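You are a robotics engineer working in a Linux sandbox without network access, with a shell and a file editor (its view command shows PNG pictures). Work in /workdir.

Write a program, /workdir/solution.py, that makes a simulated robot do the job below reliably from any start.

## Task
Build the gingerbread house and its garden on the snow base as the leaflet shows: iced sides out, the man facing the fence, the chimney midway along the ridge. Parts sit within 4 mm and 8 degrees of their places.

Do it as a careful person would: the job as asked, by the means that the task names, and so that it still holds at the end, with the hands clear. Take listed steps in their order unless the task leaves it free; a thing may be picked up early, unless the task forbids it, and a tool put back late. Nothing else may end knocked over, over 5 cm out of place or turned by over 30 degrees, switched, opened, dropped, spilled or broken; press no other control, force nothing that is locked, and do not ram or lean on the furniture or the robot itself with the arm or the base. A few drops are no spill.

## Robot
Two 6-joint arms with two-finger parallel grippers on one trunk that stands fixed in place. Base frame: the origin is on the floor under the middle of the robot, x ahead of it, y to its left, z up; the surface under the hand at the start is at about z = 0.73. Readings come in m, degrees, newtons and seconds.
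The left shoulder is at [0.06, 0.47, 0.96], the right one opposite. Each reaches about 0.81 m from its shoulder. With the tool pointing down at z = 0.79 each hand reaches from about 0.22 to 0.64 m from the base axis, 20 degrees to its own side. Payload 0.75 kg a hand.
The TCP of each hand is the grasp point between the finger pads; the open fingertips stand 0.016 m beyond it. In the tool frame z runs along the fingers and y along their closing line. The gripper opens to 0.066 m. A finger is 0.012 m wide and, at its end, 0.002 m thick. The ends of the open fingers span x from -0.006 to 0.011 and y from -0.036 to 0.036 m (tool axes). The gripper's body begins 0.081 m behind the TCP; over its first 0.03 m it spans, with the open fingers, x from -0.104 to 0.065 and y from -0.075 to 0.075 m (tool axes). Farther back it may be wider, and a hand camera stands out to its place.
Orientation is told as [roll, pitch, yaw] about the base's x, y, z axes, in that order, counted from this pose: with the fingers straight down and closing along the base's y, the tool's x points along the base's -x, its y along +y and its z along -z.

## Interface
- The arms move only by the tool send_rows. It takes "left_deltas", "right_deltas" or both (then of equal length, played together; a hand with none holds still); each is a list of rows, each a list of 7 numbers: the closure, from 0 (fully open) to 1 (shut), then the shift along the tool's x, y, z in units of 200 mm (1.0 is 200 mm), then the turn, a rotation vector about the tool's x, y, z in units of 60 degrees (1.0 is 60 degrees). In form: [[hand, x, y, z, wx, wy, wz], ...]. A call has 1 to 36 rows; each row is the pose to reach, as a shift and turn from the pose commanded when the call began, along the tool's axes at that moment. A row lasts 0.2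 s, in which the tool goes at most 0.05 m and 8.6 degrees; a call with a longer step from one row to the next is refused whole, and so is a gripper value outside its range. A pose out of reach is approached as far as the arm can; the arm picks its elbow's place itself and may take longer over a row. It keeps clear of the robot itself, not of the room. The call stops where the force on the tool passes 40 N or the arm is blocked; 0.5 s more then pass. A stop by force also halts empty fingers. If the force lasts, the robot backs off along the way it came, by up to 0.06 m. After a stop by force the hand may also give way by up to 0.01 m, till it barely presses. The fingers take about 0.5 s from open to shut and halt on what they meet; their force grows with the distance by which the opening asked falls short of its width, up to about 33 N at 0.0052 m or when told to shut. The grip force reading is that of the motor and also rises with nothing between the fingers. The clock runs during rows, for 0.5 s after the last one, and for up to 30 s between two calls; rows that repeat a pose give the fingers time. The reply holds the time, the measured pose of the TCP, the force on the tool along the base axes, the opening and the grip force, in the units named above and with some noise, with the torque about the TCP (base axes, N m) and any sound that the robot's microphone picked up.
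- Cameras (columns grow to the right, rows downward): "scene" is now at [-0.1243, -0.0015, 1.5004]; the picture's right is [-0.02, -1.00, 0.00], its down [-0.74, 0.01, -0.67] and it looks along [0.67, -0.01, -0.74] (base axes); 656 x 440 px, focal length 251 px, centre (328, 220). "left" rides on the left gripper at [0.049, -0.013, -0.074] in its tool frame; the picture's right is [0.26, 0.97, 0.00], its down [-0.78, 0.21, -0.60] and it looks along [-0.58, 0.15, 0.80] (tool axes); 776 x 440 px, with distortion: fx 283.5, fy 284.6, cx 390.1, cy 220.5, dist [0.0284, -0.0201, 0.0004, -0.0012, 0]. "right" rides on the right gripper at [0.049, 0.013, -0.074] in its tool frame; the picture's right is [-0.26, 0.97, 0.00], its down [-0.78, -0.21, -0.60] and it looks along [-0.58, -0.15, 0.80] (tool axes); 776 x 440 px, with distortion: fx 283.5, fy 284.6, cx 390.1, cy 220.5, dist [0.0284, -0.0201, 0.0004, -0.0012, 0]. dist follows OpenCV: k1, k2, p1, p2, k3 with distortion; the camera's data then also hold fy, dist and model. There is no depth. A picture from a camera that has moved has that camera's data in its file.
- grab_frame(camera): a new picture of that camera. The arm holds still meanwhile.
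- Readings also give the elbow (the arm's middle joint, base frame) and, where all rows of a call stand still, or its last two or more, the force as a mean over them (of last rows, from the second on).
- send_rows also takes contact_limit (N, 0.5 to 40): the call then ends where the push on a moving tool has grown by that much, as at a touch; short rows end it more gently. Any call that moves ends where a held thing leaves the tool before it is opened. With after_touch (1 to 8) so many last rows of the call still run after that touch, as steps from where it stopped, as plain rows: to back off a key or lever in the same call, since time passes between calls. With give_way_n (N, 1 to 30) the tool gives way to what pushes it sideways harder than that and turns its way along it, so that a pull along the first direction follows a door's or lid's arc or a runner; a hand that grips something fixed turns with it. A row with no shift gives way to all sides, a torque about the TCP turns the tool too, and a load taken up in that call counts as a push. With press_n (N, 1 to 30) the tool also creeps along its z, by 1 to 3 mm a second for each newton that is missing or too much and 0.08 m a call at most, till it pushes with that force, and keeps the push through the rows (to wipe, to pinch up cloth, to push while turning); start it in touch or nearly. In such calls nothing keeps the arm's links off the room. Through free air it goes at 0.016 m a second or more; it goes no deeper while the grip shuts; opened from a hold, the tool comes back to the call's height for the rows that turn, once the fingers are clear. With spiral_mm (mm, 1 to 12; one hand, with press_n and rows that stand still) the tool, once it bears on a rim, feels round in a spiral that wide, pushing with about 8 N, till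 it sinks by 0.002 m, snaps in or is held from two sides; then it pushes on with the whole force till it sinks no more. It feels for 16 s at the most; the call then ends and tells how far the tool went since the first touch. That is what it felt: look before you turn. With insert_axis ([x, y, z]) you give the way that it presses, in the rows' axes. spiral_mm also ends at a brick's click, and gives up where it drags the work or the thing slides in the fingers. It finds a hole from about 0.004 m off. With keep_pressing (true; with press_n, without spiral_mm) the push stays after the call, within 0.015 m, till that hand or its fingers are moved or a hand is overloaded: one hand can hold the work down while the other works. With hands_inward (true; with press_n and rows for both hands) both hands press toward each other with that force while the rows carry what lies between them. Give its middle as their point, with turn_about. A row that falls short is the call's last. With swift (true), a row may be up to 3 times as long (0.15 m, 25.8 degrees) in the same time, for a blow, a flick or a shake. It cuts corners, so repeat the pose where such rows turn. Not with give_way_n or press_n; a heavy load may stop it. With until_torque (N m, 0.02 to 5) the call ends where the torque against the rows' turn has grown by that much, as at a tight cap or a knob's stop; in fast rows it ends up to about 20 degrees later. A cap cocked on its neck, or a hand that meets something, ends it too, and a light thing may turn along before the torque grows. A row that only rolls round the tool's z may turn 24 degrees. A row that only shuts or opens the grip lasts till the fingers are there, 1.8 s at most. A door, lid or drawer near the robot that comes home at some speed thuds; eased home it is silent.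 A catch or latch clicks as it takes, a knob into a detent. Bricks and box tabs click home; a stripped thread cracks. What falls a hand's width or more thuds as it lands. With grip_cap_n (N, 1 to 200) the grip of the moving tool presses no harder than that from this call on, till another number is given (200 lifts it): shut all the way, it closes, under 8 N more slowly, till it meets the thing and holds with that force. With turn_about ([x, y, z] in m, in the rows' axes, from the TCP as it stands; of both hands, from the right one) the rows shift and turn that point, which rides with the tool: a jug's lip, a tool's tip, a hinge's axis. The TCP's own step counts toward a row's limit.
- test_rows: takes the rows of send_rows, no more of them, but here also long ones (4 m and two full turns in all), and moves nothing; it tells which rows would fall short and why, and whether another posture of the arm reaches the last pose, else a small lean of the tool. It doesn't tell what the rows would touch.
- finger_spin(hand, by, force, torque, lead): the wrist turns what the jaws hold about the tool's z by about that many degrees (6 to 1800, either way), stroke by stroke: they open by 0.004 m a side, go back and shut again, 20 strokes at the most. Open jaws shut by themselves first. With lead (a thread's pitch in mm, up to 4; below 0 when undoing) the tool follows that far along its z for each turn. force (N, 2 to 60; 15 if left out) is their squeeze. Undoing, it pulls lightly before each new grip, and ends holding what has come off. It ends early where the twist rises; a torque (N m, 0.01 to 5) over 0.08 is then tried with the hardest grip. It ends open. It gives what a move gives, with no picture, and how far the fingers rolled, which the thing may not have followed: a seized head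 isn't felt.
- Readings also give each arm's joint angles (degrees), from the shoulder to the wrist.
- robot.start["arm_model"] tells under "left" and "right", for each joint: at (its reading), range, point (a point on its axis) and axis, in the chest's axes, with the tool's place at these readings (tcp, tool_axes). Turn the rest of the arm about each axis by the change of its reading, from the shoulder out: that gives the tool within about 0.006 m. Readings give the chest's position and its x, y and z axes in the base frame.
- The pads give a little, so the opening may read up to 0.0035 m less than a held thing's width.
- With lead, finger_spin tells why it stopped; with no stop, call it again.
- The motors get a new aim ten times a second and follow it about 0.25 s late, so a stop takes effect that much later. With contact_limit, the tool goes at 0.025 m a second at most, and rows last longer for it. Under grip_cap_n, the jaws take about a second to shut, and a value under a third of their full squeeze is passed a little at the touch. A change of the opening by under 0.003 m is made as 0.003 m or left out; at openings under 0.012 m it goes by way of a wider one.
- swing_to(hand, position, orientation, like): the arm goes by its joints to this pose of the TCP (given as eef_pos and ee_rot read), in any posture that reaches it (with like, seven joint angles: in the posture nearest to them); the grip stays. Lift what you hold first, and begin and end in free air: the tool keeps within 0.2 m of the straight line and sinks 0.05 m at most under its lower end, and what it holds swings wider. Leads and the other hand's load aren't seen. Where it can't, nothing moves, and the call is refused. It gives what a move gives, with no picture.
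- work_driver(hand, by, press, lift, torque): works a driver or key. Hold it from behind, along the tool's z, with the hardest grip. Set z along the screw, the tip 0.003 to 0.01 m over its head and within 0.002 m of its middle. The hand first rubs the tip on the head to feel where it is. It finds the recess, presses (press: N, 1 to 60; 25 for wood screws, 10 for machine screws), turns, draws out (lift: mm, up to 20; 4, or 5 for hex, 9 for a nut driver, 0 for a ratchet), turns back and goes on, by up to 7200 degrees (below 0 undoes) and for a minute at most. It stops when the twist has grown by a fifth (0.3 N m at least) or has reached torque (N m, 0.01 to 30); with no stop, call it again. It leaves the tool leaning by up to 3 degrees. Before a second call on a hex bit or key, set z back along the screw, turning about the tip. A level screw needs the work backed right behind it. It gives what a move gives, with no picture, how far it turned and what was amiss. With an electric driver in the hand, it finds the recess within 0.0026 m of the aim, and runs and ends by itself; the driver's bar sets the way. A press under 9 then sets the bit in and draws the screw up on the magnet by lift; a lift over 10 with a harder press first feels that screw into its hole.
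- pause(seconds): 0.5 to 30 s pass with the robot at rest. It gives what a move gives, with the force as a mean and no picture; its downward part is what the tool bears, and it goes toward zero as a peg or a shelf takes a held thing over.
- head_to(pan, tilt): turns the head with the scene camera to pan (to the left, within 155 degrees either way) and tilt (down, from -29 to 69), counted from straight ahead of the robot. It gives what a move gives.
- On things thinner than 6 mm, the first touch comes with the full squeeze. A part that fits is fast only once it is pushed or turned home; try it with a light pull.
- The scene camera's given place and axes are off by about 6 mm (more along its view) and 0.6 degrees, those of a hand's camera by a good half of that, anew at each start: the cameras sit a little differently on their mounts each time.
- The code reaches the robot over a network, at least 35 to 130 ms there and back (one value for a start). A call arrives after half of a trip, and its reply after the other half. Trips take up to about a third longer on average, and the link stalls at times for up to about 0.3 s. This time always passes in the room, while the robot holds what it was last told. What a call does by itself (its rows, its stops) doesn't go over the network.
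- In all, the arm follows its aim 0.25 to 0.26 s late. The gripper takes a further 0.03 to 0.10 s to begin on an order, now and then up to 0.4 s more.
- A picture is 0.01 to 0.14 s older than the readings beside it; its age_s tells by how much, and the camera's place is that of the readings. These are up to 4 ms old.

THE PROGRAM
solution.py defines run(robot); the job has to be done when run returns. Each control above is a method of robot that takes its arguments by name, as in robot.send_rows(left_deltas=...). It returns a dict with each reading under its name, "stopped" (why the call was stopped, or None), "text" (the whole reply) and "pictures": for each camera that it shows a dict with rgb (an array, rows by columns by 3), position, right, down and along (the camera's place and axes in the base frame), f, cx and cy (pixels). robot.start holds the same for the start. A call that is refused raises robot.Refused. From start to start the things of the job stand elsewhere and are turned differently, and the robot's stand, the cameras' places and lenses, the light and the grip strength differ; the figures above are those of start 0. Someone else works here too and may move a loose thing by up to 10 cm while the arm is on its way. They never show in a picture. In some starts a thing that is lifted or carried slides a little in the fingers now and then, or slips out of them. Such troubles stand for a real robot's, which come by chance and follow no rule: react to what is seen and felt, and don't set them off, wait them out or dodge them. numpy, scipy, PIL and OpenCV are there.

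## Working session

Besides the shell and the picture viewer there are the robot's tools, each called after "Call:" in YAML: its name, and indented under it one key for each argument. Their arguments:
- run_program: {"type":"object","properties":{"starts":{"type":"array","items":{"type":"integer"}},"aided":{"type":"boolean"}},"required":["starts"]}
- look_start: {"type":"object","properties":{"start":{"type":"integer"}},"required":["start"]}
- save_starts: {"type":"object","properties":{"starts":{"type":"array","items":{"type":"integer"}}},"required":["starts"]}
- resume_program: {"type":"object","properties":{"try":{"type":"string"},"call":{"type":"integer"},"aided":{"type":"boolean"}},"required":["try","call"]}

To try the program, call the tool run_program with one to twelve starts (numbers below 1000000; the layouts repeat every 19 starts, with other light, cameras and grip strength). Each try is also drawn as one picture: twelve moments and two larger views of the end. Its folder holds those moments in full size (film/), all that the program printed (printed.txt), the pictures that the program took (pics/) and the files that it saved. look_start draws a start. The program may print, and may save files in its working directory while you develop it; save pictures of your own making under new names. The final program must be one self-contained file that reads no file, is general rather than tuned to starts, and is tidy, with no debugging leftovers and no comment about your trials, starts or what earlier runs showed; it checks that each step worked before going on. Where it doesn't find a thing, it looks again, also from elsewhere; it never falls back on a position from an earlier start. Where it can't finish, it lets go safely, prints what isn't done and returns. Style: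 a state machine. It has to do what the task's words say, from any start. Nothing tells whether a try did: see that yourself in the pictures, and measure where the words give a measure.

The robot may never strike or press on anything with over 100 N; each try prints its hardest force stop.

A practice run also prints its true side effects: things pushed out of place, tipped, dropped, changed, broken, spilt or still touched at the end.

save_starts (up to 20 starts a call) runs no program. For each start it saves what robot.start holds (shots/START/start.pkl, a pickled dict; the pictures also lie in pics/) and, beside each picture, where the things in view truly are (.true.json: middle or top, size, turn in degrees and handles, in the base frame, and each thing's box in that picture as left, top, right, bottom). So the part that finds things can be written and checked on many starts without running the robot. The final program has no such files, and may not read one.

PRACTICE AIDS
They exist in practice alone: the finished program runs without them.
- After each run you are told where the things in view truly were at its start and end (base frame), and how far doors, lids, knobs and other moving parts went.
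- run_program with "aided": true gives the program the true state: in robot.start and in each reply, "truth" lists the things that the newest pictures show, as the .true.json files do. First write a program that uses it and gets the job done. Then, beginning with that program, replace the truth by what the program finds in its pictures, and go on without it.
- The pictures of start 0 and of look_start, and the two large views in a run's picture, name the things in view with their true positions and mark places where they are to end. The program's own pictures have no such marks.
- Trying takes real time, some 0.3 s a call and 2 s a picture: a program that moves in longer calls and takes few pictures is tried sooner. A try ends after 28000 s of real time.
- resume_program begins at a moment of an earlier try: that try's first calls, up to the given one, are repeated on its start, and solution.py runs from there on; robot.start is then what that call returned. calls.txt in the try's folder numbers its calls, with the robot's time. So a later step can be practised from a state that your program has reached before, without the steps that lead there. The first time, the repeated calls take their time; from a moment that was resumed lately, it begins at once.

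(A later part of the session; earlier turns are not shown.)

Call:
run_program:
  starts: [362,364,365,381,383,384,347,348,350,351,352,353]

```text
start 362: the program ran to its end; ended at 1333 s after 867 calls; force stops 0; side effects: none; picture: runs/063_start362/film.png
truly, at the start (base frame, m): snow base middle [0.52, 0.006, 0.746], turned -64.0 degrees; gingerbread side wall middle [0.407, 0.335, 0.776], turned -90.0 degrees; gingerbread side wall middle [0.459, 0.335, 0.776], turned -90.0 degrees; gingerbread front gable middle [0.667, 0.335, 0.797], turned -90.0 degrees; gingerbread back gable middle [0.615, 0.335, 0.797], turned -90.0 degrees; gingerbread roof panel middle [0.511, 0.335, 0.784], turned -90.0 degrees; gingerbread roof panel middle [0.563, 0.335, 0.784], turned -90.0 degrees; gingerbread chimney middle [0.617, -0.325, 0.773], turned -90.0 degrees; forked tree half middle [0.482, -0.235, 0.771], turned -90.0 degrees; pointed tree half middle [0.547, -0.235, 0.774], turned -90.0 degrees; forked tree half middle [0.482, -0.325, 0.771], turned -90.0 degrees; pointed tree half middle [0.547, -0.325, 0.774], turned -90.0 degrees; gingerbread fence middle [0.417, -0.231, 0.76], turned -90.0 degrees; gingerbread fence middle [0.417, -0.329, 0.76], turned -90.0 degrees; gingerbread man middle [0.612, -0.223, 0.771], turned -90.0 degrees; red lollipop middle [0.689, -0.209, 0.741], turned 91.0 degrees
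truly, at the end (base frame, m): snow base middle [0.453, -0.003, 0.746], turned -39.0 degrees; gingerbread side wall middle [0.51, -0.004, 0.782], turned 51.0 degrees; gingerbread side wall middle [0.44, 0.053, 0.782], turned -129.0 degrees; gingerbread front gable middle [0.45, -0.006, 0.813], turned -39.0 degrees; gingerbread back gable middle [0.501, 0.056, 0.813], turned 141.0 degrees; gingerbread roof panel middle [0.504, 0.003, 0.841], turned 51.0 degrees; gingerbread roof panel middle [0.448, 0.049, 0.841], turned -129.0 degrees; gingerbread chimney middle [0.475, 0.025, 0.89], turned -39.0 degrees; forked tree half middle [0.508, -0.098, 0.776], turned 140.0 degrees; pointed tree half middle [0.35, 0.03, 0.79], turned -129.0 degrees; forked tree half middle [0.35, 0.03, 0.776], turned 141.0 degrees; pointed tree half middle [0.508, -0.097, 0.79], turned -130.0 degrees; gingerbread fence middle [0.351, -0.042, 0.765], turned -39.0 degrees; gingerbread fence middle [0.437, -0.112, 0.765], turned -39.0 degrees; gingerbread man middle [0.393, -0.021, 0.777], turned -40.0 degrees; red lollipop middle [0.413, 0.118, 0.777], turned -112.0 degrees
NOTES 495 hand lolli; 554 left lolli j0 BAD; 593 right loll j0 BAD; 629 right loll j0 BAD; 665 right loll j0 BAD; 710 hand lolli; 761 left lolli j0 BAD
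OFF [] calls 867 t 1332.8 real 2318 cpu 186

start 364: the program ran to its end; ended at 1763 s after 1263 calls; force stops 0; side effects: none; picture: runs/063_start364/film.png
truly, at the start (base frame, m): snow base middle [0.546, 0.036, 0.746], turned 90.0 degrees; gingerbread side wall middle [0.409, 0.327, 0.776], turned -90.0 degrees; gingerbread side wall middle [0.461, 0.327, 0.776], turned -90.0 degrees; gingerbread front gable middle [0.669, 0.327, 0.797], turned -90.0 degrees; gingerbread back gable middle [0.617, 0.327, 0.797], turned -90.0 degrees; gingerbread roof panel middle [0.513, 0.327, 0.784], turned -90.0 degrees; gingerbread roof panel middle [0.565, 0.327, 0.784], turned -90.0 degrees; gingerbread chimney middle [0.617, -0.333, 0.773], turned -90.0 degrees; forked tree half middle [0.482, -0.243, 0.771], turned -90.0 degrees; pointed tree half middle [0.547, -0.243, 0.774], turned -90.0 degrees; forked tree half middle [0.482, -0.333, 0.771], turned -90.0 degrees; pointed tree half middle [0.547, -0.333, 0.774], turned -90.0 degrees; gingerbread fence middle [0.417, -0.239, 0.76], turned -90.0 degrees; gingerbread fence middle [0.417, -0.337, 0.76], turned -90.0 degrees; gingerbread man middle [0.612, -0.231, 0.771], turned -90.0 degrees; red lollipop middle [0.679, -0.323, 0.772], turned -90.0 degrees
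truly, at the end (base frame, m): snow base middle [0.45, 0.005, 0.746], turned -38.0 degrees; gingerbread side wall middle [0.436, 0.061, 0.782], turned -129.0 degrees; gingerbread side wall middle [0.506, 0.005, 0.782], turned 51.0 degrees; gingerbread front gable middle [0.446, 0.002, 0.813], turned -39.0 degrees; gingerbread back gable middle [0.496, 0.064, 0.813], turned 141.0 degrees; gingerbread roof panel middle [0.442, 0.056, 0.841], turned -129.0 degrees; gingerbread roof panel middle [0.499, 0.01, 0.841], turned 51.0 degrees; gingerbread chimney middle [0.471, 0.033, 0.89], turned -39.0 degrees; forked tree half middle [0.505, -0.09, 0.776], turned -39.0 degrees; pointed tree half middle [0.346, 0.037, 0.79], turned -130.0 degrees; forked tree half middle [0.346, 0.037, 0.776], turned 141.0 degrees; pointed tree half middle [0.506, -0.09, 0.79], turned -129.0 degrees; gingerbread fence middle [0.435, -0.104, 0.765], turned -38.0 degrees; gingerbread fence middle [0.346, -0.035, 0.765], turned -38.0 degrees; gingerbread man middle [0.389, -0.014, 0.777], turned -39.0 degrees; red lollipop middle [0.578, -0.008, 0.777], turned 121.0 degrees
NOTES 340 right roof j1 BAD; 340 pres roof; 636 right loll j0 BAD; 670 right loll j0 BAD; 705 right loll j0 BAD; 744 left lolli j0 BAD; 783 right loll j0 BAD; 821 right loll j0 BAD; 864 right loll j0 BAD; 902 right loll j0 BAD; 942 right loll j0 BAD; 989 right loll j0 BAD; 1021 right loll j0 BAD; 1055 right loll j0 BAD; 1105 hand lolli; 1222 left fence j5
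OFF [] calls 1263 t 1762.6 real 3083 cpu 243

start 365: the program ran to its end; ended at 1798 s after 1154 calls; force stops 0; side effects: none; picture: runs/063_start365/film.png
truly, at the start (base frame, m): snow base middle [0.471, 0.028, 0.746], turned -131.0 degrees; gingerbread side wall middle [0.407, 0.335, 0.776], turned -90.0 degrees; gingerbread side wall middle [0.459, 0.335, 0.776], turned -90.0 degrees; gingerbread front gable middle [0.667, 0.335, 0.797], turned -90.0 degrees; gingerbread back gable middle [0.615, 0.335, 0.797], turned -90.0 degrees; gingerbread roof panel middle [0.511, 0.335, 0.784], turned -90.0 degrees; gingerbread roof panel middle [0.563, 0.335, 0.784], turned -90.0 degrees; gingerbread chimney middle [0.617, -0.325, 0.773], turned -90.0 degrees; forked tree half middle [0.482, -0.235, 0.771], turned -90.0 degrees; pointed tree half middle [0.547, -0.235, 0.774], turned -90.0 degrees; forked tree half middle [0.482, -0.325, 0.771], turned -90.0 degrees; pointed tree half middle [0.547, -0.325, 0.774], turned -90.0 degrees; gingerbread fence middle [0.417, -0.231, 0.76], turned -90.0 degrees; gingerbread fence middle [0.417, -0.329, 0.76], turned -90.0 degrees; gingerbread man middle [0.612, -0.223, 0.771], turned -90.0 degrees; red lollipop middle [0.679, -0.315, 0.772], turned -90.0 degrees
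truly, at the end (base frame, m): snow base middle [0.455, 0.005, 0.746], turned -38.0 degrees; gingerbread side wall middle [0.441, 0.06, 0.782], turned -128.0 degrees; gingerbread side wall middle [0.511, 0.004, 0.782], turned 52.0 degrees; gingerbread front gable middle [0.451, 0.001, 0.813], turned -39.0 degrees; gingerbread back gable middle [0.501, 0.063, 0.813], turned 141.0 degrees; gingerbread roof panel middle [0.448, 0.055, 0.841], turned -129.0 degrees; gingerbread roof panel middle [0.504, 0.009, 0.841], turned 51.0 degrees; gingerbread chimney middle [0.475, 0.032, 0.89], turned -39.0 degrees; forked tree half middle [0.35, 0.038, 0.776], turned -38.0 degrees; pointed tree half middle [0.35, 0.038, 0.79], turned 52.0 degrees; forked tree half middle [0.509, -0.09, 0.776], turned -38.0 degrees; pointed tree half middle [0.509, -0.089, 0.79], turned 52.0 degrees; gingerbread fence middle [0.352, -0.034, 0.765], turned -38.0 degrees; gingerbread fence middle [0.44, -0.104, 0.765], turned -39.0 degrees; gingerbread man middle [0.394, -0.013, 0.777], turned -40.0 degrees; red lollipop middle [0.583, -0.006, 0.777], turned 161.0 degrees
NOTES 105 left wall j3; 148 surv back ; 199 hand back ; 214 hand back ; 424 chimney j0 BAD; 718 right loll j0 BAD; 754 right loll j0 BAD; 794 right loll j0 BAD; 840 right loll j0 BAD; 887 right loll j0 BAD; 923 right loll j0 BAD; 973 hand lolli; 990 hand lolli; 1039 left lolli j0 BAD
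OFF [] calls 1154 t 1797.3 real 2969 cpu 227

start 381: the program ran to its end; ended at 1384 s after 868 calls; force stops 0; side effects: none; picture: runs/063_start381/film.png
truly, at the start (base frame, m): snow base middle [0.52, 0.006, 0.746], turned -64.0 degrees; gingerbread side wall middle [0.407, 0.335, 0.776], turned -90.0 degrees; gingerbread side wall middle [0.459, 0.335, 0.776], turned -90.0 degrees; gingerbread front gable middle [0.667, 0.335, 0.797], turned -90.0 degrees; gingerbread back gable middle [0.615, 0.335, 0.797], turned -90.0 degrees; gingerbread roof panel middle [0.511, 0.335, 0.784], turned -90.0 degrees; gingerbread roof panel middle [0.563, 0.335, 0.784], turned -90.0 degrees; gingerbread chimney middle [0.617, -0.325, 0.773], turned -90.0 degrees; forked tree half middle [0.482, -0.235, 0.771], turned -90.0 degrees; pointed tree half middle [0.547, -0.235, 0.774], turned -90.0 degrees; forked tree half middle [0.482, -0.325, 0.771], turned -90.0 degrees; pointed tree half middle [0.547, -0.325, 0.774], turned -90.0 degrees; gingerbread fence middle [0.417, -0.231, 0.76], turned -90.0 degrees; gingerbread fence middle [0.417, -0.329, 0.76], turned -90.0 degrees; gingerbread man middle [0.612, -0.223, 0.771], turned -90.0 degrees; red lollipop middle [0.689, -0.209, 0.741], turned 91.0 degrees
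truly, at the end (base frame, m): snow base middle [0.449, 0.0, 0.746], turned -39.0 degrees; gingerbread side wall middle [0.435, 0.055, 0.782], turned -129.0 degrees; gingerbread side wall middle [0.505, -0.001, 0.782], turned 51.0 degrees; gingerbread front gable middle [0.445, -0.004, 0.813], turned -39.0 degrees; gingerbread back gable middle [0.495, 0.059, 0.813], turned 141.0 degrees; gingerbread roof panel middle [0.442, 0.051, 0.841], turned -129.0 degrees; gingerbread roof panel middle [0.497, 0.004, 0.841], turned 51.0 degrees; gingerbread chimney middle [0.47, 0.028, 0.89], turned -39.0 degrees; forked tree half middle [0.345, 0.032, 0.776], turned -39.0 degrees; pointed tree half middle [0.345, 0.033, 0.79], turned -129.0 degrees; forked tree half middle [0.503, -0.095, 0.776], turned 141.0 degrees; pointed tree half middle [0.503, -0.094, 0.79], turned -130.0 degrees; gingerbread fence middle [0.434, -0.11, 0.765], turned -39.0 degrees; gingerbread fence middle [0.346, -0.039, 0.765], turned -39.0 degrees; gingerbread man middle [0.388, -0.019, 0.777], turned -39.0 degrees; red lollipop middle [0.576, -0.013, 0.777], turned -38.0 degrees
NOTES 254 right roof j1 BAD; 254 pres roof; 547 hand lolli; 610 left lolli j0 BAD; 658 hand lolli; 701 left lolli j0 BAD; 741 left lolli j0 BAD
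OFF [] calls 868 t 1383.3 real 2319 cpu 189

start 383: the program ran to its end; ended at 1649 s after 1098 calls; force stops 0; side effects: none; picture: runs/063_start383/film.png
truly, at the start (base frame, m): snow base middle [0.546, 0.036, 0.746], turned 90.0 degrees; gingerbread side wall middle [0.409, 0.327, 0.776], turned -90.0 degrees; gingerbread side wall middle [0.461, 0.327, 0.776], turned -90.0 degrees; gingerbread front gable middle [0.669, 0.326, 0.797], turned -90.0 degrees; gingerbread back gable middle [0.617, 0.326, 0.797], turned -90.0 degrees; gingerbread roof panel middle [0.513, 0.327, 0.784], turned -90.0 degrees; gingerbread roof panel middle [0.565, 0.327, 0.784], turned -90.0 degrees; gingerbread chimney middle [0.617, -0.334, 0.773], turned -90.0 degrees; forked tree half middle [0.482, -0.243, 0.771], turned -90.0 degrees; pointed tree half middle [0.547, -0.243, 0.774], turned -90.0 degrees; forked tree half middle [0.482, -0.333, 0.771], turned -90.0 degrees; pointed tree half middle [0.547, -0.333, 0.774], turned -90.0 degrees; gingerbread fence middle [0.417, -0.239, 0.76], turned -90.0 degrees; gingerbread fence middle [0.417, -0.337, 0.76], turned -90.0 degrees; gingerbread man middle [0.612, -0.231, 0.771], turned -90.0 degrees; red lollipop middle [0.679, -0.324, 0.772], turned -90.0 degrees
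truly, at the end (base frame, m): snow base middle [0.452, 0.004, 0.746], turned -39.0 degrees; gingerbread side wall middle [0.509, 0.004, 0.782], turned 52.0 degrees; gingerbread side wall middle [0.438, 0.059, 0.782], turned -128.0 degrees; gingerbread front gable middle [0.449, 0.0, 0.813], turned -38.0 degrees; gingerbread back gable middle [0.498, 0.063, 0.813], turned 142.0 degrees; gingerbread roof panel middle [0.445, 0.054, 0.841], turned -128.0 degrees; gingerbread roof panel middle [0.502, 0.009, 0.841], turned 52.0 degrees; gingerbread chimney middle [0.474, 0.032, 0.89], turned -38.0 degrees; forked tree half middle [0.507, -0.09, 0.776], turned -39.0 degrees; pointed tree half middle [0.349, 0.036, 0.79], turned -129.0 degrees; forked tree half middle [0.348, 0.036, 0.776], turned -38.0 degrees; pointed tree half middle [0.506, -0.089, 0.79], turned -129.0 degrees; gingerbread fence middle [0.436, -0.105, 0.765], turned -38.0 degrees; gingerbread fence middle [0.349, -0.036, 0.765], turned -39.0 degrees; gingerbread man middle [0.391, -0.014, 0.777], turned -39.0 degrees; red lollipop middle [0.58, -0.008, 0.777], turned -164.0 degrees
NOTES 599 left lolli j0 BAD; 642 right loll j0 BAD; 683 right loll j0 BAD; 723 hand lolli; 767 left lolli j0 BAD; 811 left lolli j0 BAD; 949 thud; 952 left lolli j0 BAD; 971 hand lolli; 986 hand lolli
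OFF [] calls 1098 t 1649.2 real 2845 cpu 229

start 384: the program ran to its end; ended at 1202 s after 817 calls; force stops 0; side effects: none; picture: runs/063_start384/film.png
truly, at the start (base frame, m): snow base middle [0.471, 0.028, 0.746], turned -131.0 degrees; gingerbread side wall middle [0.407, 0.335, 0.776], turned -90.0 degrees; gingerbread side wall middle [0.459, 0.335, 0.776], turned -90.0 degrees; gingerbread front gable middle [0.667, 0.335, 0.797], turned -90.0 degrees; gingerbread back gable middle [0.615, 0.335, 0.797], turned -90.0 degrees; gingerbread roof panel middle [0.511, 0.335, 0.784], turned -90.0 degrees; gingerbread roof panel middle [0.563, 0.335, 0.784], turned -90.0 degrees; gingerbread chimney middle [0.617, -0.325, 0.773], turned -90.0 degrees; forked tree half middle [0.482, -0.235, 0.771], turned -90.0 degrees; pointed tree half middle [0.547, -0.235, 0.774], turned -90.0 degrees; forked tree half middle [0.482, -0.325, 0.771], turned -90.0 degrees; pointed tree half middle [0.547, -0.325, 0.774], turned -90.0 degrees; gingerbread fence middle [0.417, -0.231, 0.76], turned -90.0 degrees; gingerbread fence middle [0.417, -0.329, 0.76], turned -90.0 degrees; gingerbread man middle [0.612, -0.223, 0.771], turned -90.0 degrees; red lollipop middle [0.679, -0.315, 0.772], turned -90.0 degrees
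truly, at the end (base frame, m): snow base middle [0.453, 0.008, 0.746], turned -38.0 degrees; gingerbread side wall middle [0.439, 0.064, 0.782], turned -128.0 degrees; gingerbread side wall middle [0.509, 0.008, 0.782], turned 52.0 degrees; gingerbread front gable middle [0.449, 0.005, 0.813], turned -38.0 degrees; gingerbread back gable middle [0.499, 0.068, 0.813], turned 142.0 degrees; gingerbread roof panel middle [0.502, 0.014, 0.841], turned 52.0 degrees; gingerbread roof panel middle [0.446, 0.059, 0.841], turned -128.0 degrees; gingerbread chimney middle [0.474, 0.036, 0.89], turned -38.0 degrees; forked tree half middle [0.348, 0.041, 0.776], turned -38.0 degrees; pointed tree half middle [0.349, 0.041, 0.79], turned -128.0 degrees; forked tree half middle [0.508, -0.087, 0.776], turned 142.0 degrees; pointed tree half middle [0.508, -0.087, 0.79], turned -128.0 degrees; gingerbread fence middle [0.438, -0.101, 0.765], turned -38.0 degrees; gingerbread fence middle [0.351, -0.032, 0.765], turned -38.0 degrees; gingerbread man middle [0.392, -0.01, 0.777], turned -39.0 degrees; red lollipop middle [0.582, -0.003, 0.777], turned -103.0 degrees
NOTES 269 right roof j1 BAD; 269 pres roof; 588 right loll j0 BAD; 638 right loll j0 BAD; 691 hand lolli; 706 hand lolli
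OFF [] calls 817 t 1201.7 real 2149 cpu 179

start 347: the program ran to its end; ended at 1151 s after 706 calls; force stops 0; side effects: none; picture: runs/063_start347/film.png
truly, at the start (base frame, m): snow base middle [0.412, -0.055, 0.746], turned 6.0 degrees; gingerbread side wall middle [0.357, 0.335, 0.776], turned -90.0 degrees; gingerbread side wall middle [0.409, 0.335, 0.776], turned -90.0 degrees; gingerbread front gable middle [0.617, 0.335, 0.797], turned -90.0 degrees; gingerbread back gable middle [0.565, 0.335, 0.797], turned -90.0 degrees; gingerbread roof panel middle [0.461, 0.335, 0.784], turned -90.0 degrees; gingerbread roof panel middle [0.513, 0.335, 0.784], turned -90.0 degrees; gingerbread chimney middle [0.567, -0.325, 0.773], turned -90.0 degrees; forked tree half middle [0.432, -0.235, 0.771], turned -90.0 degrees; pointed tree half middle [0.497, -0.235, 0.774], turned -90.0 degrees; forked tree half middle [0.432, -0.325, 0.771], turned -90.0 degrees; pointed tree half middle [0.497, -0.325, 0.774], turned -90.0 degrees; gingerbread fence middle [0.367, -0.231, 0.76], turned -90.0 degrees; gingerbread fence middle [0.367, -0.329, 0.76], turned -90.0 degrees; gingerbread man middle [0.562, -0.223, 0.771], turned -90.0 degrees; red lollipop middle [0.629, -0.315, 0.772], turned -90.0 degrees
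truly, at the end (base frame, m): snow base middle [0.425, 0.003, 0.746], turned -41.0 degrees; gingerbread side wall middle [0.414, 0.06, 0.782], turned -131.0 degrees; gingerbread side wall middle [0.482, 0.001, 0.782], turned 49.0 degrees; gingerbread front gable middle [0.421, 0.0, 0.813], turned -41.0 degrees; gingerbread back gable middle [0.473, 0.061, 0.813], turned 139.0 degrees; gingerbread roof panel middle [0.474, 0.006, 0.841], turned 49.0 degrees; gingerbread roof panel middle [0.42, 0.055, 0.841], turned -131.0 degrees; gingerbread chimney middle [0.447, 0.031, 0.89], turned -41.0 degrees; forked tree half middle [0.476, -0.094, 0.776], turned 139.0 degrees; pointed tree half middle [0.322, 0.041, 0.79], turned -131.0 degrees; forked tree half middle [0.322, 0.04, 0.776], turned 140.0 degrees; pointed tree half middle [0.476, -0.095, 0.79], turned 49.0 degrees; gingerbread fence middle [0.405, -0.105, 0.765], turned -41.0 degrees; gingerbread fence middle [0.32, -0.032, 0.765], turned -41.0 degrees; gingerbread man middle [0.363, -0.013, 0.777], turned -41.0 degrees; red lollipop middle [0.552, -0.014, 0.777], turned -9.0 degrees
NOTES 88 note wall; 592 hand lolli
OFF [] calls 706 t 1151.0 real 1892 cpu 172

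start 348: the program ran to its end; ended at 1536 s after 1079 calls; force stops 0; side effects: none; picture: runs/063_start348/film.png
truly, at the start (base frame, m): snow base middle [0.371, 0.117, 0.746], turned -88.0 degrees; gingerbread side wall middle [0.357, 0.335, 0.776], turned -90.0 degrees; gingerbread side wall middle [0.409, 0.335, 0.776], turned -90.0 degrees; gingerbread front gable middle [0.617, 0.335, 0.797], turned -90.0 degrees; gingerbread back gable middle [0.565, 0.335, 0.797], turned -90.0 degrees; gingerbread roof panel middle [0.461, 0.335, 0.784], turned -90.0 degrees; gingerbread roof panel middle [0.513, 0.335, 0.784], turned -90.0 degrees; gingerbread chimney middle [0.567, -0.325, 0.773], turned -90.0 degrees; forked tree half middle [0.432, -0.235, 0.771], turned -90.0 degrees; pointed tree half middle [0.497, -0.235, 0.774], turned -90.0 degrees; forked tree half middle [0.432, -0.325, 0.771], turned -90.0 degrees; pointed tree half middle [0.497, -0.325, 0.774], turned -90.0 degrees; gingerbread fence middle [0.367, -0.231, 0.76], turned -90.0 degrees; gingerbread fence middle [0.367, -0.329, 0.76], turned -90.0 degrees; gingerbread man middle [0.562, -0.223, 0.771], turned -90.0 degrees; red lollipop middle [0.629, -0.315, 0.772], turned -90.0 degrees
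truly, at the end (base frame, m): snow base middle [0.426, 0.001, 0.746], turned -39.0 degrees; gingerbread side wall middle [0.413, 0.056, 0.782], turned -129.0 degrees; gingerbread side wall middle [0.482, -0.001, 0.782], turned 51.0 degrees; gingerbread front gable middle [0.422, -0.003, 0.813], turned -39.0 degrees; gingerbread back gable middle [0.472, 0.06, 0.813], turned 141.0 degrees; gingerbread roof panel middle [0.476, 0.006, 0.841], turned 51.0 degrees; gingerbread roof panel middle [0.42, 0.052, 0.841], turned -129.0 degrees; gingerbread chimney middle [0.447, 0.028, 0.89], turned -39.0 degrees; forked tree half middle [0.48, -0.094, 0.776], turned -39.0 degrees; pointed tree half middle [0.48, -0.095, 0.79], turned -129.0 degrees; forked tree half middle [0.321, 0.033, 0.776], turned 141.0 degrees; pointed tree half middle [0.322, 0.033, 0.79], turned -129.0 degrees; gingerbread fence middle [0.323, -0.039, 0.765], turned -39.0 degrees; gingerbread fence middle [0.41, -0.109, 0.765], turned -39.0 degrees; gingerbread man middle [0.365, -0.017, 0.777], turned -38.0 degrees; red lollipop middle [0.553, -0.012, 0.777], turned -6.0 degrees
NOTES 453 man j1 BAD; 562 right loll j0 BAD; 617 right loll j0 BAD; 663 hand lolli; 678 hand lolli; 728 left lolli j0 BAD; 852 left lolli j0 BAD; 884 left lolli j0 BAD; 919 left lolli j0 BAD; 957 left lolli j0 BAD
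OFF [] calls 1079 t 1535.8 real 2755 cpu 210

start 350: the program ran to its end; ended at 1083 s after 706 calls; force stops 0; side effects: none; picture: runs/063_start350/film.png
truly, at the start (base frame, m): snow base middle [0.489, 0.014, 0.746], turned -22.0 degrees; gingerbread side wall middle [0.357, 0.335, 0.776], turned -90.0 degrees; gingerbread side wall middle [0.409, 0.335, 0.776], turned -90.0 degrees; gingerbread front gable middle [0.617, 0.335, 0.797], turned -90.0 degrees; gingerbread back gable middle [0.565, 0.335, 0.797], turned -90.0 degrees; gingerbread roof panel middle [0.461, 0.335, 0.784], turned -90.0 degrees; gingerbread roof panel middle [0.513, 0.335, 0.784], turned -90.0 degrees; gingerbread chimney middle [0.567, -0.325, 0.773], turned -90.0 degrees; forked tree half middle [0.432, -0.235, 0.771], turned -90.0 degrees; pointed tree half middle [0.497, -0.235, 0.774], turned -90.0 degrees; forked tree half middle [0.432, -0.325, 0.771], turned -90.0 degrees; pointed tree half middle [0.497, -0.325, 0.774], turned -90.0 degrees; gingerbread fence middle [0.367, -0.231, 0.76], turned -90.0 degrees; gingerbread fence middle [0.367, -0.329, 0.76], turned -90.0 degrees; gingerbread man middle [0.562, -0.223, 0.771], turned -90.0 degrees; red lollipop middle [0.629, -0.315, 0.772], turned -90.0 degrees
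truly, at the end (base frame, m): snow base middle [0.436, 0.001, 0.746], turned -39.0 degrees; gingerbread side wall middle [0.423, 0.056, 0.782], turned -129.0 degrees; gingerbread side wall middle [0.492, -0.001, 0.782], turned 51.0 degrees; gingerbread front gable middle [0.432, -0.003, 0.813], turned -39.0 degrees; gingerbread back gable middle [0.482, 0.059, 0.813], turned 141.0 degrees; gingerbread roof panel middle [0.485, 0.005, 0.841], turned 51.0 degrees; gingerbread roof panel middle [0.429, 0.051, 0.841], turned -129.0 degrees; gingerbread chimney middle [0.457, 0.028, 0.89], turned -39.0 degrees; forked tree half middle [0.332, 0.033, 0.776], turned -39.0 degrees; pointed tree half middle [0.333, 0.033, 0.79], turned -129.0 degrees; forked tree half middle [0.49, -0.095, 0.776], turned 141.0 degrees; pointed tree half middle [0.49, -0.095, 0.79], turned -129.0 degrees; gingerbread fence middle [0.42, -0.109, 0.765], turned -39.0 degrees; gingerbread fence middle [0.333, -0.038, 0.765], turned -39.0 degrees; gingerbread man middle [0.376, -0.018, 0.777], turned -39.0 degrees; red lollipop middle [0.564, -0.012, 0.777], turned 13.0 degrees
NOTES 250 right roof j2 BAD; 250 pres roof; 550 right loll j0 BAD
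OFF [] calls 706 t 1082.5 real 1940 cpu 163

start 351: the program ran to its end; ended at 2512 s after 1747 calls; force stops 0; side effects: none; picture: runs/063_start351/film.png
truly, at the start (base frame, m): snow base middle [0.5, 0.067, 0.746], turned 6.0 degrees; gingerbread side wall middle [0.357, 0.335, 0.776], turned -90.0 degrees; gingerbread side wall middle [0.409, 0.335, 0.776], turned -90.0 degrees; gingerbread front gable middle [0.617, 0.335, 0.797], turned -90.0 degrees; gingerbread back gable middle [0.565, 0.335, 0.797], turned -90.0 degrees; gingerbread roof panel middle [0.461, 0.335, 0.784], turned -90.0 degrees; gingerbread roof panel middle [0.513, 0.335, 0.784], turned -90.0 degrees; gingerbread chimney middle [0.567, -0.325, 0.773], turned -90.0 degrees; forked tree half middle [0.432, -0.235, 0.771], turned -90.0 degrees; pointed tree half middle [0.497, -0.235, 0.774], turned -90.0 degrees; forked tree half middle [0.432, -0.325, 0.771], turned -90.0 degrees; pointed tree half middle [0.497, -0.325, 0.774], turned -90.0 degrees; gingerbread fence middle [0.367, -0.231, 0.76], turned -90.0 degrees; gingerbread fence middle [0.367, -0.329, 0.76], turned -90.0 degrees; gingerbread man middle [0.562, -0.223, 0.771], turned -90.0 degrees; red lollipop middle [0.649, -0.316, 0.759], turned 101.0 degrees
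truly, at the end (base frame, m): snow base middle [0.44, -0.01, 0.746], turned -30.0 degrees; gingerbread side wall middle [0.496, -0.003, 0.782], turned 60.0 degrees; gingerbread side wall middle [0.418, 0.042, 0.782], turned -120.0 degrees; gingerbread front gable middle [0.437, -0.015, 0.813], turned -30.0 degrees; gingerbread back gable middle [0.477, 0.055, 0.813], turned 150.0 degrees; gingerbread roof panel middle [0.488, 0.001, 0.841], turned 60.0 degrees; gingerbread roof panel middle [0.425, 0.038, 0.841], turned -120.0 degrees; gingerbread chimney middle [0.455, 0.017, 0.89], turned -30.0 degrees; forked tree half middle [0.332, 0.007, 0.776], turned 150.0 degrees; pointed tree half middle [0.509, -0.094, 0.79], turned -121.0 degrees; forked tree half middle [0.509, -0.095, 0.776], turned -30.0 degrees; pointed tree half middle [0.332, 0.007, 0.79], turned -121.0 degrees; gingerbread fence middle [0.442, -0.121, 0.765], turned -30.0 degrees; gingerbread fence middle [0.344, -0.065, 0.765], turned -30.0 degrees; gingerbread man middle [0.405, -0.055, 0.764], turned 21.0 degrees; red lollipop middle [0.568, -0.003, 0.777], turned -165.0 degrees
NOTES  654 right loll j0 BAD; 697 hand lolli; 738 left lolli j0 BAD; 908 left fence j3; 966 note man; 989 note man; 1011 note man; 1034 note man; 1055 the finger tips met something; 1069 hand man; 1070 no clear way; 1072 note man; 1149 right loll j0 BAD; 1199 right loll j0 BAD; 1251 right loll j0 BAD; 1314 right loll j0 BAD; 1474 right loll j0 BAD; 1527 right loll j0 BAD; 1568 right loll j0 BAD; 1628 right loll j0 BAD; 1679 the base is out of reach; 1681 the base is out of reach; 1683 the base is out of reach; 1685 the base is out of reach; 1687 the base is out of reach; 1689 the base is out of reach; 1691 the base is out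 of reach; 1693 the base is out of reach; 1705 hand lolli; 1746 not done: man
OFF [] calls 1747 t 2512.1 real 4574 cpu 313

start 352: the program ran to its end; ended at 1214 s after 750 calls; force stops 0; side effects: none; picture: runs/063_start352/film.png
truly, at the start (base frame, m): snow base middle [0.434, 0.023, 0.746], turned -25.0 degrees; gingerbread side wall middle [0.357, 0.335, 0.776], turned -90.0 degrees; gingerbread side wall middle [0.409, 0.335, 0.776], turned -90.0 degrees; gingerbread front gable middle [0.617, 0.335, 0.797], turned -90.0 degrees; gingerbread back gable middle [0.565, 0.335, 0.797], turned -90.0 degrees; gingerbread roof panel middle [0.461, 0.335, 0.784], turned -90.0 degrees; gingerbread roof panel middle [0.513, 0.335, 0.784], turned -90.0 degrees; gingerbread chimney middle [0.567, -0.325, 0.773], turned -90.0 degrees; forked tree half middle [0.432, -0.235, 0.771], turned -90.0 degrees; pointed tree half middle [0.497, -0.235, 0.774], turned -90.0 degrees; forked tree half middle [0.432, -0.325, 0.771], turned -90.0 degrees; pointed tree half middle [0.497, -0.325, 0.774], turned -90.0 degrees; gingerbread fence middle [0.367, -0.231, 0.76], turned -90.0 degrees; gingerbread fence middle [0.367, -0.329, 0.76], turned -90.0 degrees; gingerbread man middle [0.562, -0.223, 0.771], turned -90.0 degrees; red lollipop middle [0.629, -0.315, 0.772], turned -90.0 degrees
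truly, at the end (base frame, m): snow base middle [0.431, 0.006, 0.746], turned -38.0 degrees; gingerbread side wall middle [0.417, 0.062, 0.782], turned -128.0 degrees; gingerbread side wall middle [0.488, 0.007, 0.782], turned 52.0 degrees; gingerbread front gable middle [0.428, 0.003, 0.813], turned -38.0 degrees; gingerbread back gable middle [0.477, 0.066, 0.813], turned 142.0 degrees; gingerbread roof panel middle [0.424, 0.057, 0.841], turned -128.0 degrees; gingerbread roof panel middle [0.48, 0.012, 0.841], turned 52.0 degrees; gingerbread chimney middle [0.452, 0.034, 0.89], turned -38.0 degrees; forked tree half middle [0.326, 0.037, 0.776], turned -38.0 degrees; pointed tree half middle [0.487, -0.088, 0.79], turned -128.0 degrees; forked tree half middle [0.486, -0.088, 0.776], turned 141.0 degrees; pointed tree half middle [0.325, 0.037, 0.79], turned -128.0 degrees; gingerbread fence middle [0.417, -0.103, 0.765], turned -38.0 degrees; gingerbread fence middle [0.328, -0.034, 0.765], turned -38.0 degrees; gingerbread man middle [0.37, -0.012, 0.777], turned -38.0 degrees; red lollipop middle [0.561, -0.006, 0.777], turned -25.0 degrees
NOTES 558 right loll j0 BAD; 610 hand lolli; 625 hand lolli
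OFF [] calls 750 t 1214.1 real 2104 cpu 168

start 353: the program ran to its end; ended at 1374 s after 942 calls; force stops 0; side effects: none; picture: runs/063_start353/film.png
truly, at the start (base frame, m): snow base middle [0.449, 0.089, 0.746], turned -38.0 degrees; gingerbread side wall middle [0.357, 0.335, 0.776], turned -90.0 degrees; gingerbread side wall middle [0.409, 0.335, 0.776], turned -90.0 degrees; gingerbread front gable middle [0.617, 0.335, 0.797], turned -90.0 degrees; gingerbread back gable middle [0.565, 0.335, 0.797], turned -90.0 degrees; gingerbread roof panel middle [0.461, 0.335, 0.784], turned -90.0 degrees; gingerbread roof panel middle [0.513, 0.335, 0.784], turned -90.0 degrees; gingerbread chimney middle [0.567, -0.325, 0.773], turned -90.0 degrees; forked tree half middle [0.432, -0.235, 0.771], turned -90.0 degrees; pointed tree half middle [0.497, -0.235, 0.774], turned -90.0 degrees; forked tree half middle [0.432, -0.325, 0.771], turned -90.0 degrees; pointed tree half middle [0.497, -0.325, 0.774], turned -90.0 degrees; gingerbread fence middle [0.367, -0.231, 0.76], turned -90.0 degrees; gingerbread fence middle [0.367, -0.329, 0.76], turned -90.0 degrees; gingerbread man middle [0.562, -0.223, 0.771], turned -90.0 degrees; red lollipop middle [0.597, -0.216, 0.754], turned 4.0 degrees
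truly, at the end (base frame, m): snow base middle [0.43, 0.006, 0.746], turned -38.0 degrees; gingerbread side wall middle [0.486, 0.005, 0.782], turned 52.0 degrees; gingerbread side wall middle [0.416, 0.061, 0.782], turned -128.0 degrees; gingerbread front gable middle [0.426, 0.002, 0.813], turned -38.0 degrees; gingerbread back gable middle [0.476, 0.065, 0.813], turned 142.0 degrees; gingerbread roof panel middle [0.479, 0.011, 0.841], turned 52.0 degrees; gingerbread roof panel middle [0.422, 0.056, 0.841], turned -128.0 degrees; gingerbread chimney middle [0.45, 0.033, 0.89], turned -38.0 degrees; forked tree half middle [0.485, -0.088, 0.776], turned 141.0 degrees; pointed tree half middle [0.486, -0.088, 0.79], turned -129.0 degrees; forked tree half middle [0.325, 0.037, 0.776], turned 142.0 degrees; pointed tree half middle [0.326, 0.038, 0.79], turned -129.0 degrees; gingerbread fence middle [0.327, -0.035, 0.765], turned -38.0 degrees; gingerbread fence middle [0.415, -0.104, 0.765], turned -38.0 degrees; gingerbread man middle [0.37, -0.013, 0.777], turned -38.0 degrees; red lollipop middle [0.557, -0.006, 0.777], turned -69.0 degrees
NOTES 247 right roof j1 BAD; 247 pres roof; 555 right loll j0 BAD; 589 right loll j0 BAD; 626 right loll j0 BAD; 674 right loll j0 BAD; 713 right loll j0 BAD; 753 right loll j0 BAD; 801 hand lolli; 904 left fence j3
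OFF [] calls 942 t 1373.5 real 2411 cpu 196
```

```bash
cd /workdir; grep -n "RESULT\|blocked\|NOTE_DROP\|REVIEW\|errors\|SLIDE\|SURVEY\|    base \|dropped\|TEXT\|STOP" runs/063_start351/trace.txt | cut -c1-200 | sed -n 10,80p; for r in 056 058 060 061 063; do echo $r $(cat runs/${r}_start*/trace.txt 2>/dev/null | grep -c "RESULT right lollipop True") $(cat runs/${r}_start*/trace.txt 2>/dev/null| grep -c "RESULT right lollipop False") $(cat runs/${r}_start*/trace.txt 2>/dev/null| grep -c "RESULT left lollipop True") $(cat runs/${r}_start*/trace.txt 2>/dev/null| grep -c "RESULT left lollipop False"); done
```

```text
18:      base ok | #22l e40 q0.76 s132 z0.8 d0.3/0.1
20:      base ok | #26r e40 q0.78 s148 z0.7 d0.7/0.2
21:      base ok | #28r e40 q0.77 s140 z0.9 d0.4/0.1
23:      base ok | #35l e39 q0.77 s150 z0.8 d11.8/3.9 | #36r e41 q0.82 s175 z1.9 d11.2/3.8
24:      base ok | #38l e43 q0.79 s148 z0.5 d12.4/5.1 | #39r e39 q0.79 s169 z2.1 d12.4/5.1
25:      base ok | #41l e48 q0.85 s127 z1.1 d0.7/0.1 | #42r e62 q0.92 s196 z1.3 d0.6/0.1
26:    base [427.1 111.6 753.2   0.1   0.2 -11.6] []
28:SLIDE_BASE [left wall] call 45 t=84 real=126 cpu=13
29:      base ok | #47l e41 q0.80 s136 z0.9 d0.9/0.4
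30:      base ok | #49l e43 q0.81 s118 z1.2 d0.4/0.2
32:      base ok | #54r e47 q0.87 s117 z1.0 d0.8/0.4
33:      base ok | #56r e45 q0.89 s90 z1.8 d0.6/0.2
35:      base ok | #63l e37 q0.81 s95 z0.9 d2.5/3.1 | #64r e38 q0.83 s80 z0.3 d2.2/3.1
36:      base ok | #66l e36 q0.80 s93 z1.2 d2.8/3.9 | #67r e37 q0.81 s78 z1.1 d3.1/3.8
37:      base ok | #69l e43 q0.82 s132 z2.6 d0.9/0.6 | #70r e40 q0.83 s100 z2.8 d0.7/0.4
38:    base [425.1  82.3 751.9   0.2   0.2 -36.9] []
40:SLIDE_BASE [left wall] call 73 t=131 real=198 cpu=19
41:      base ok | #75l e49 q0.90 s108 z1.1 d0.7/0.3
42:      base ok | #77l e44 q0.84 s105 z0.9 d0.4/0.1
44:      base ok | #81r e33 q0.74 s123 z0.7 d0.9/0.2
45:      base ok | #83r e26 q0.64 s143 z1.4 d0.5/0.1
47:      base ok | #91l e40 q0.88 s79 z2.1 d11.3/5.2 | #92r e41 q0.81 s135 z1.3 d10.9/5.2
48:      base ok | #94l e43 q0.91 s107 z2.3 d15.5/6.8 | #95r e45 q0.83 s137 z1.7 d15.0/6.8
49:      base ok | #97l e40 q0.84 s107 z3.0 d1.5/0.3 | #98r e40 q0.77 s142 z1.9 d0.7/0.3
50:    base [429.6 109.4 751.5   0.    0.2 -88.2] []
64:      base ok | #116l e44 q0.84 s118 z0.8 d1.0/0.2 | #117r e56 q0.94 s135 z1.4 d1.0/0.4
68:      base ok | #119l e48 q0.85 s118 z1.0 d0.3/0.1 | #120r e61 q0.94 s135 z0.5 d0.1/0.0
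78:      base ok | #127l e47 q0.85 s108 z1.0 d0.1/0.1 | #128r e58 q0.93 s130 z0.8 d0.4/0.0
84:      base ok | #131l e57 q0.97 s102 z0.7 d0.3/0.1 | #132r e59 q0.93 s132 z0.3 d0.1/0.0
86:    RESULT left wall True jams 1 [0.8 0.9] [-0.   0.7 -0.3] true None
100:      base ok | #147l e42 q0.90 s68 z0.6 d0.6/0.1 | #148r e55 q0.90 s146 z1.1 d0.1/0.3
104:      base ok | #150l e38 q0.90 s55 z1.5 d0.4/0.1 | #151r e54 q0.86 s159 z0.6 d0.2/0.0
113:      base ok | #157l e30 q0.78 s59 z1.4 d0.5/0.1 | #158r e55 q0.88 s151 z0.3 d0.1/0.0
119:      base ok | #161l e48 q0.91 s92 z1.6 d0.7/0.2 | #162r e59 q0.90 s151 z0.9 d0.3/0.0
121:    RESULT right wall True jams 1 [0.7 0.8] [-0.6 -0.2 -0.4] true None
135:      base ok | #176l e47 q0.97 s65 z1.0 d1.2/0.2 | #177r e49 q0.84 s170 z1.3 d2.7/0.4
141:      base ok | #180l e49 q0.97 s67 z0.6 d0.3/0.0 | #181r e55 q0.86 s162 z0.8 d0.2/0.1
155:      base ok | #194l e52 q0.98 s76 z1.2 d0.6/0.0 | #195r e54 q0.86 s163 z0.5 d0.1/0.1
163:      base ok | #198l e53 q0.99 s76 z0.7 d0.3/0.1 | #199r e56 q0.87 s164 z0.5 d0.1/0.0
167:    RESULT back gable True jams 1 [0.9 0.6] [ 0.8  0.3 -0.3] true None
181:      base ok | #215l e48 q0.95 s75 z0.5 d0.6/0.2 | #216r e60 q0.95 s132 z1.1 d0.5/0.1
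187:      base ok | #219l e52 q0.95 s80 z0.6 d0.2/0.1 | #220r e60 q0.94 s129 z1.0 d0.4/0.1
203:      base ok | #233l e51 q0.93 s85 z1.2 d0.4/0.1 | #234r e58 q0.93 s132 z0.7 d0.3/0.1
211:      base ok | #237l e55 q0.98 s86 z1.0 d0.1/0.2 | #238r e61 q0.95 s133 z0.9 d0.3/0.0
215:    RESULT front gable True jams 1 [1.3 0.5] [ 0.9  0.9 -0.1] true None
229:      base ok | #252l e25 q0.95 s24 z0.7 d0.5/0.3 | #253r e58 q0.96 s161 z1.6 d1.5/0.4
235:      base ok | #255l e25 q0.96 s22 z0.5 d0.3/0.0 | #256r e65 q0.97 s156 z0.6 d0.1/0.1
246:      base ok | #266l e16 q1.00 s11 z0.6 d0.4/0.1 | #267r e63 q0.97 s155 z0.2 d0.1/0.0
254:      base ok | #270l e26 q0.87 s35 z1.3 d0.9/0.2 | #271r e64 q0.97 s141 z0.3 d0.1/0.0
258:    RESULT left roof panel True jams 1 [0.8 0.6] [-0.3 -0.5 -0.5] true None
272:      base ok | #286l e33 q0.93 s40 z0.6 d0.5/0.2 | #287r e56 q0.98 s109 z1.1 d1.8/0.2
281:      base ok | #290l e29 q0.83 s42 z0.7 d0.3/0.1 | #291r e58 q0.97 s100 z0.8 d0.1/0.1
288:      base ok | #293l e34 q0.85 s52 z1.6 d0.7/0.2 | #294r e59 q0.98 s100 z1.0 d0.4/0.0
300:      base ok | #299l e31 q0.86 s44 z1.1 d0.4/0.1 | #300r e59 q0.98 s103 z0.3 d0.1/0.1
309:      base ok | #303l e33 q0.91 s39 z0.7 d0.1/0.1 | #304r e60 q0.98 s103 z0.5 d0.1/0.0
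314:    RESULT right roof panel True jams 1 [2.8 0.8] [ 2.3 -1.6  0. ] true None
316:SLIDE_BASE [chimney] call 304 t=494 real=841 cpu=75
317:      base ok | #308l e32 q0.78 s80 z0.9 d1.0/0.3
318:      base ok | #310l e32 q0.84 s49 z0.9 d0.4/0.1
320:      base ok | #314r e37 q0.76 s135 z0.6 d0.3/0.2
321:      base ok | #316r e41 q0.79 s119 z1.3 d0.4/0.2
323:      base ok | #327l e41 q0.89 s72 z1.4 d16.4/7.4 | #328r e29 q0.75 s117 z2.7 d14.9/7.3
324:      base ok | #330l e29 q0.80 s48 z2.6 d15.0/7.1 | #331r e31 q0.71 s115 z0.7 d14.9/7.0
325:      base ok | #333l e45 q0.86 s91 z0.5 d0.1/0.1 | #334r e34 q0.71 s131 z0.7 d0.2/0.1
326:    base [427.6   1.2 752.5   0.    0.3 -38.3] []
340:      base ok | #352l e50 q0.95 s85 z1.0 d0.9/0.3 | #353r e36 q0.96 s42 z0.6 d0.8/0.1
346:      base ok | #355l e52 q0.94 s85 z0.8 d0.2/0.1 | #356r e37 q0.92 s44 z0.7 d0.3/0.1
366:      base ok | #368l e53 q0.95 s84 z1.1 d0.4/0.1 | #369r e40 q0.94 s50 z0.9 d0.4/0.0
374:      base ok | #372l e52 q0.94 s84 z0.6 d0.1/0.1 | #373r e40 q0.96 s47 z0.9 d0.4/0.1
378:    RESULT chimney True jams 0 [1.7 0.8] [ 0.7 -1.4  0.5] true None
392:      base ok | #386l e48 q0.85 s165 z1.4 d1.5/0.2 | #387r e44 q0.88 s99 z0.7 d0.2/0.3
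056 0 0 0 0
058 13 14 12 13
060 2 3 2 0
061 12 5 11 16
063 14 45 13 17
```

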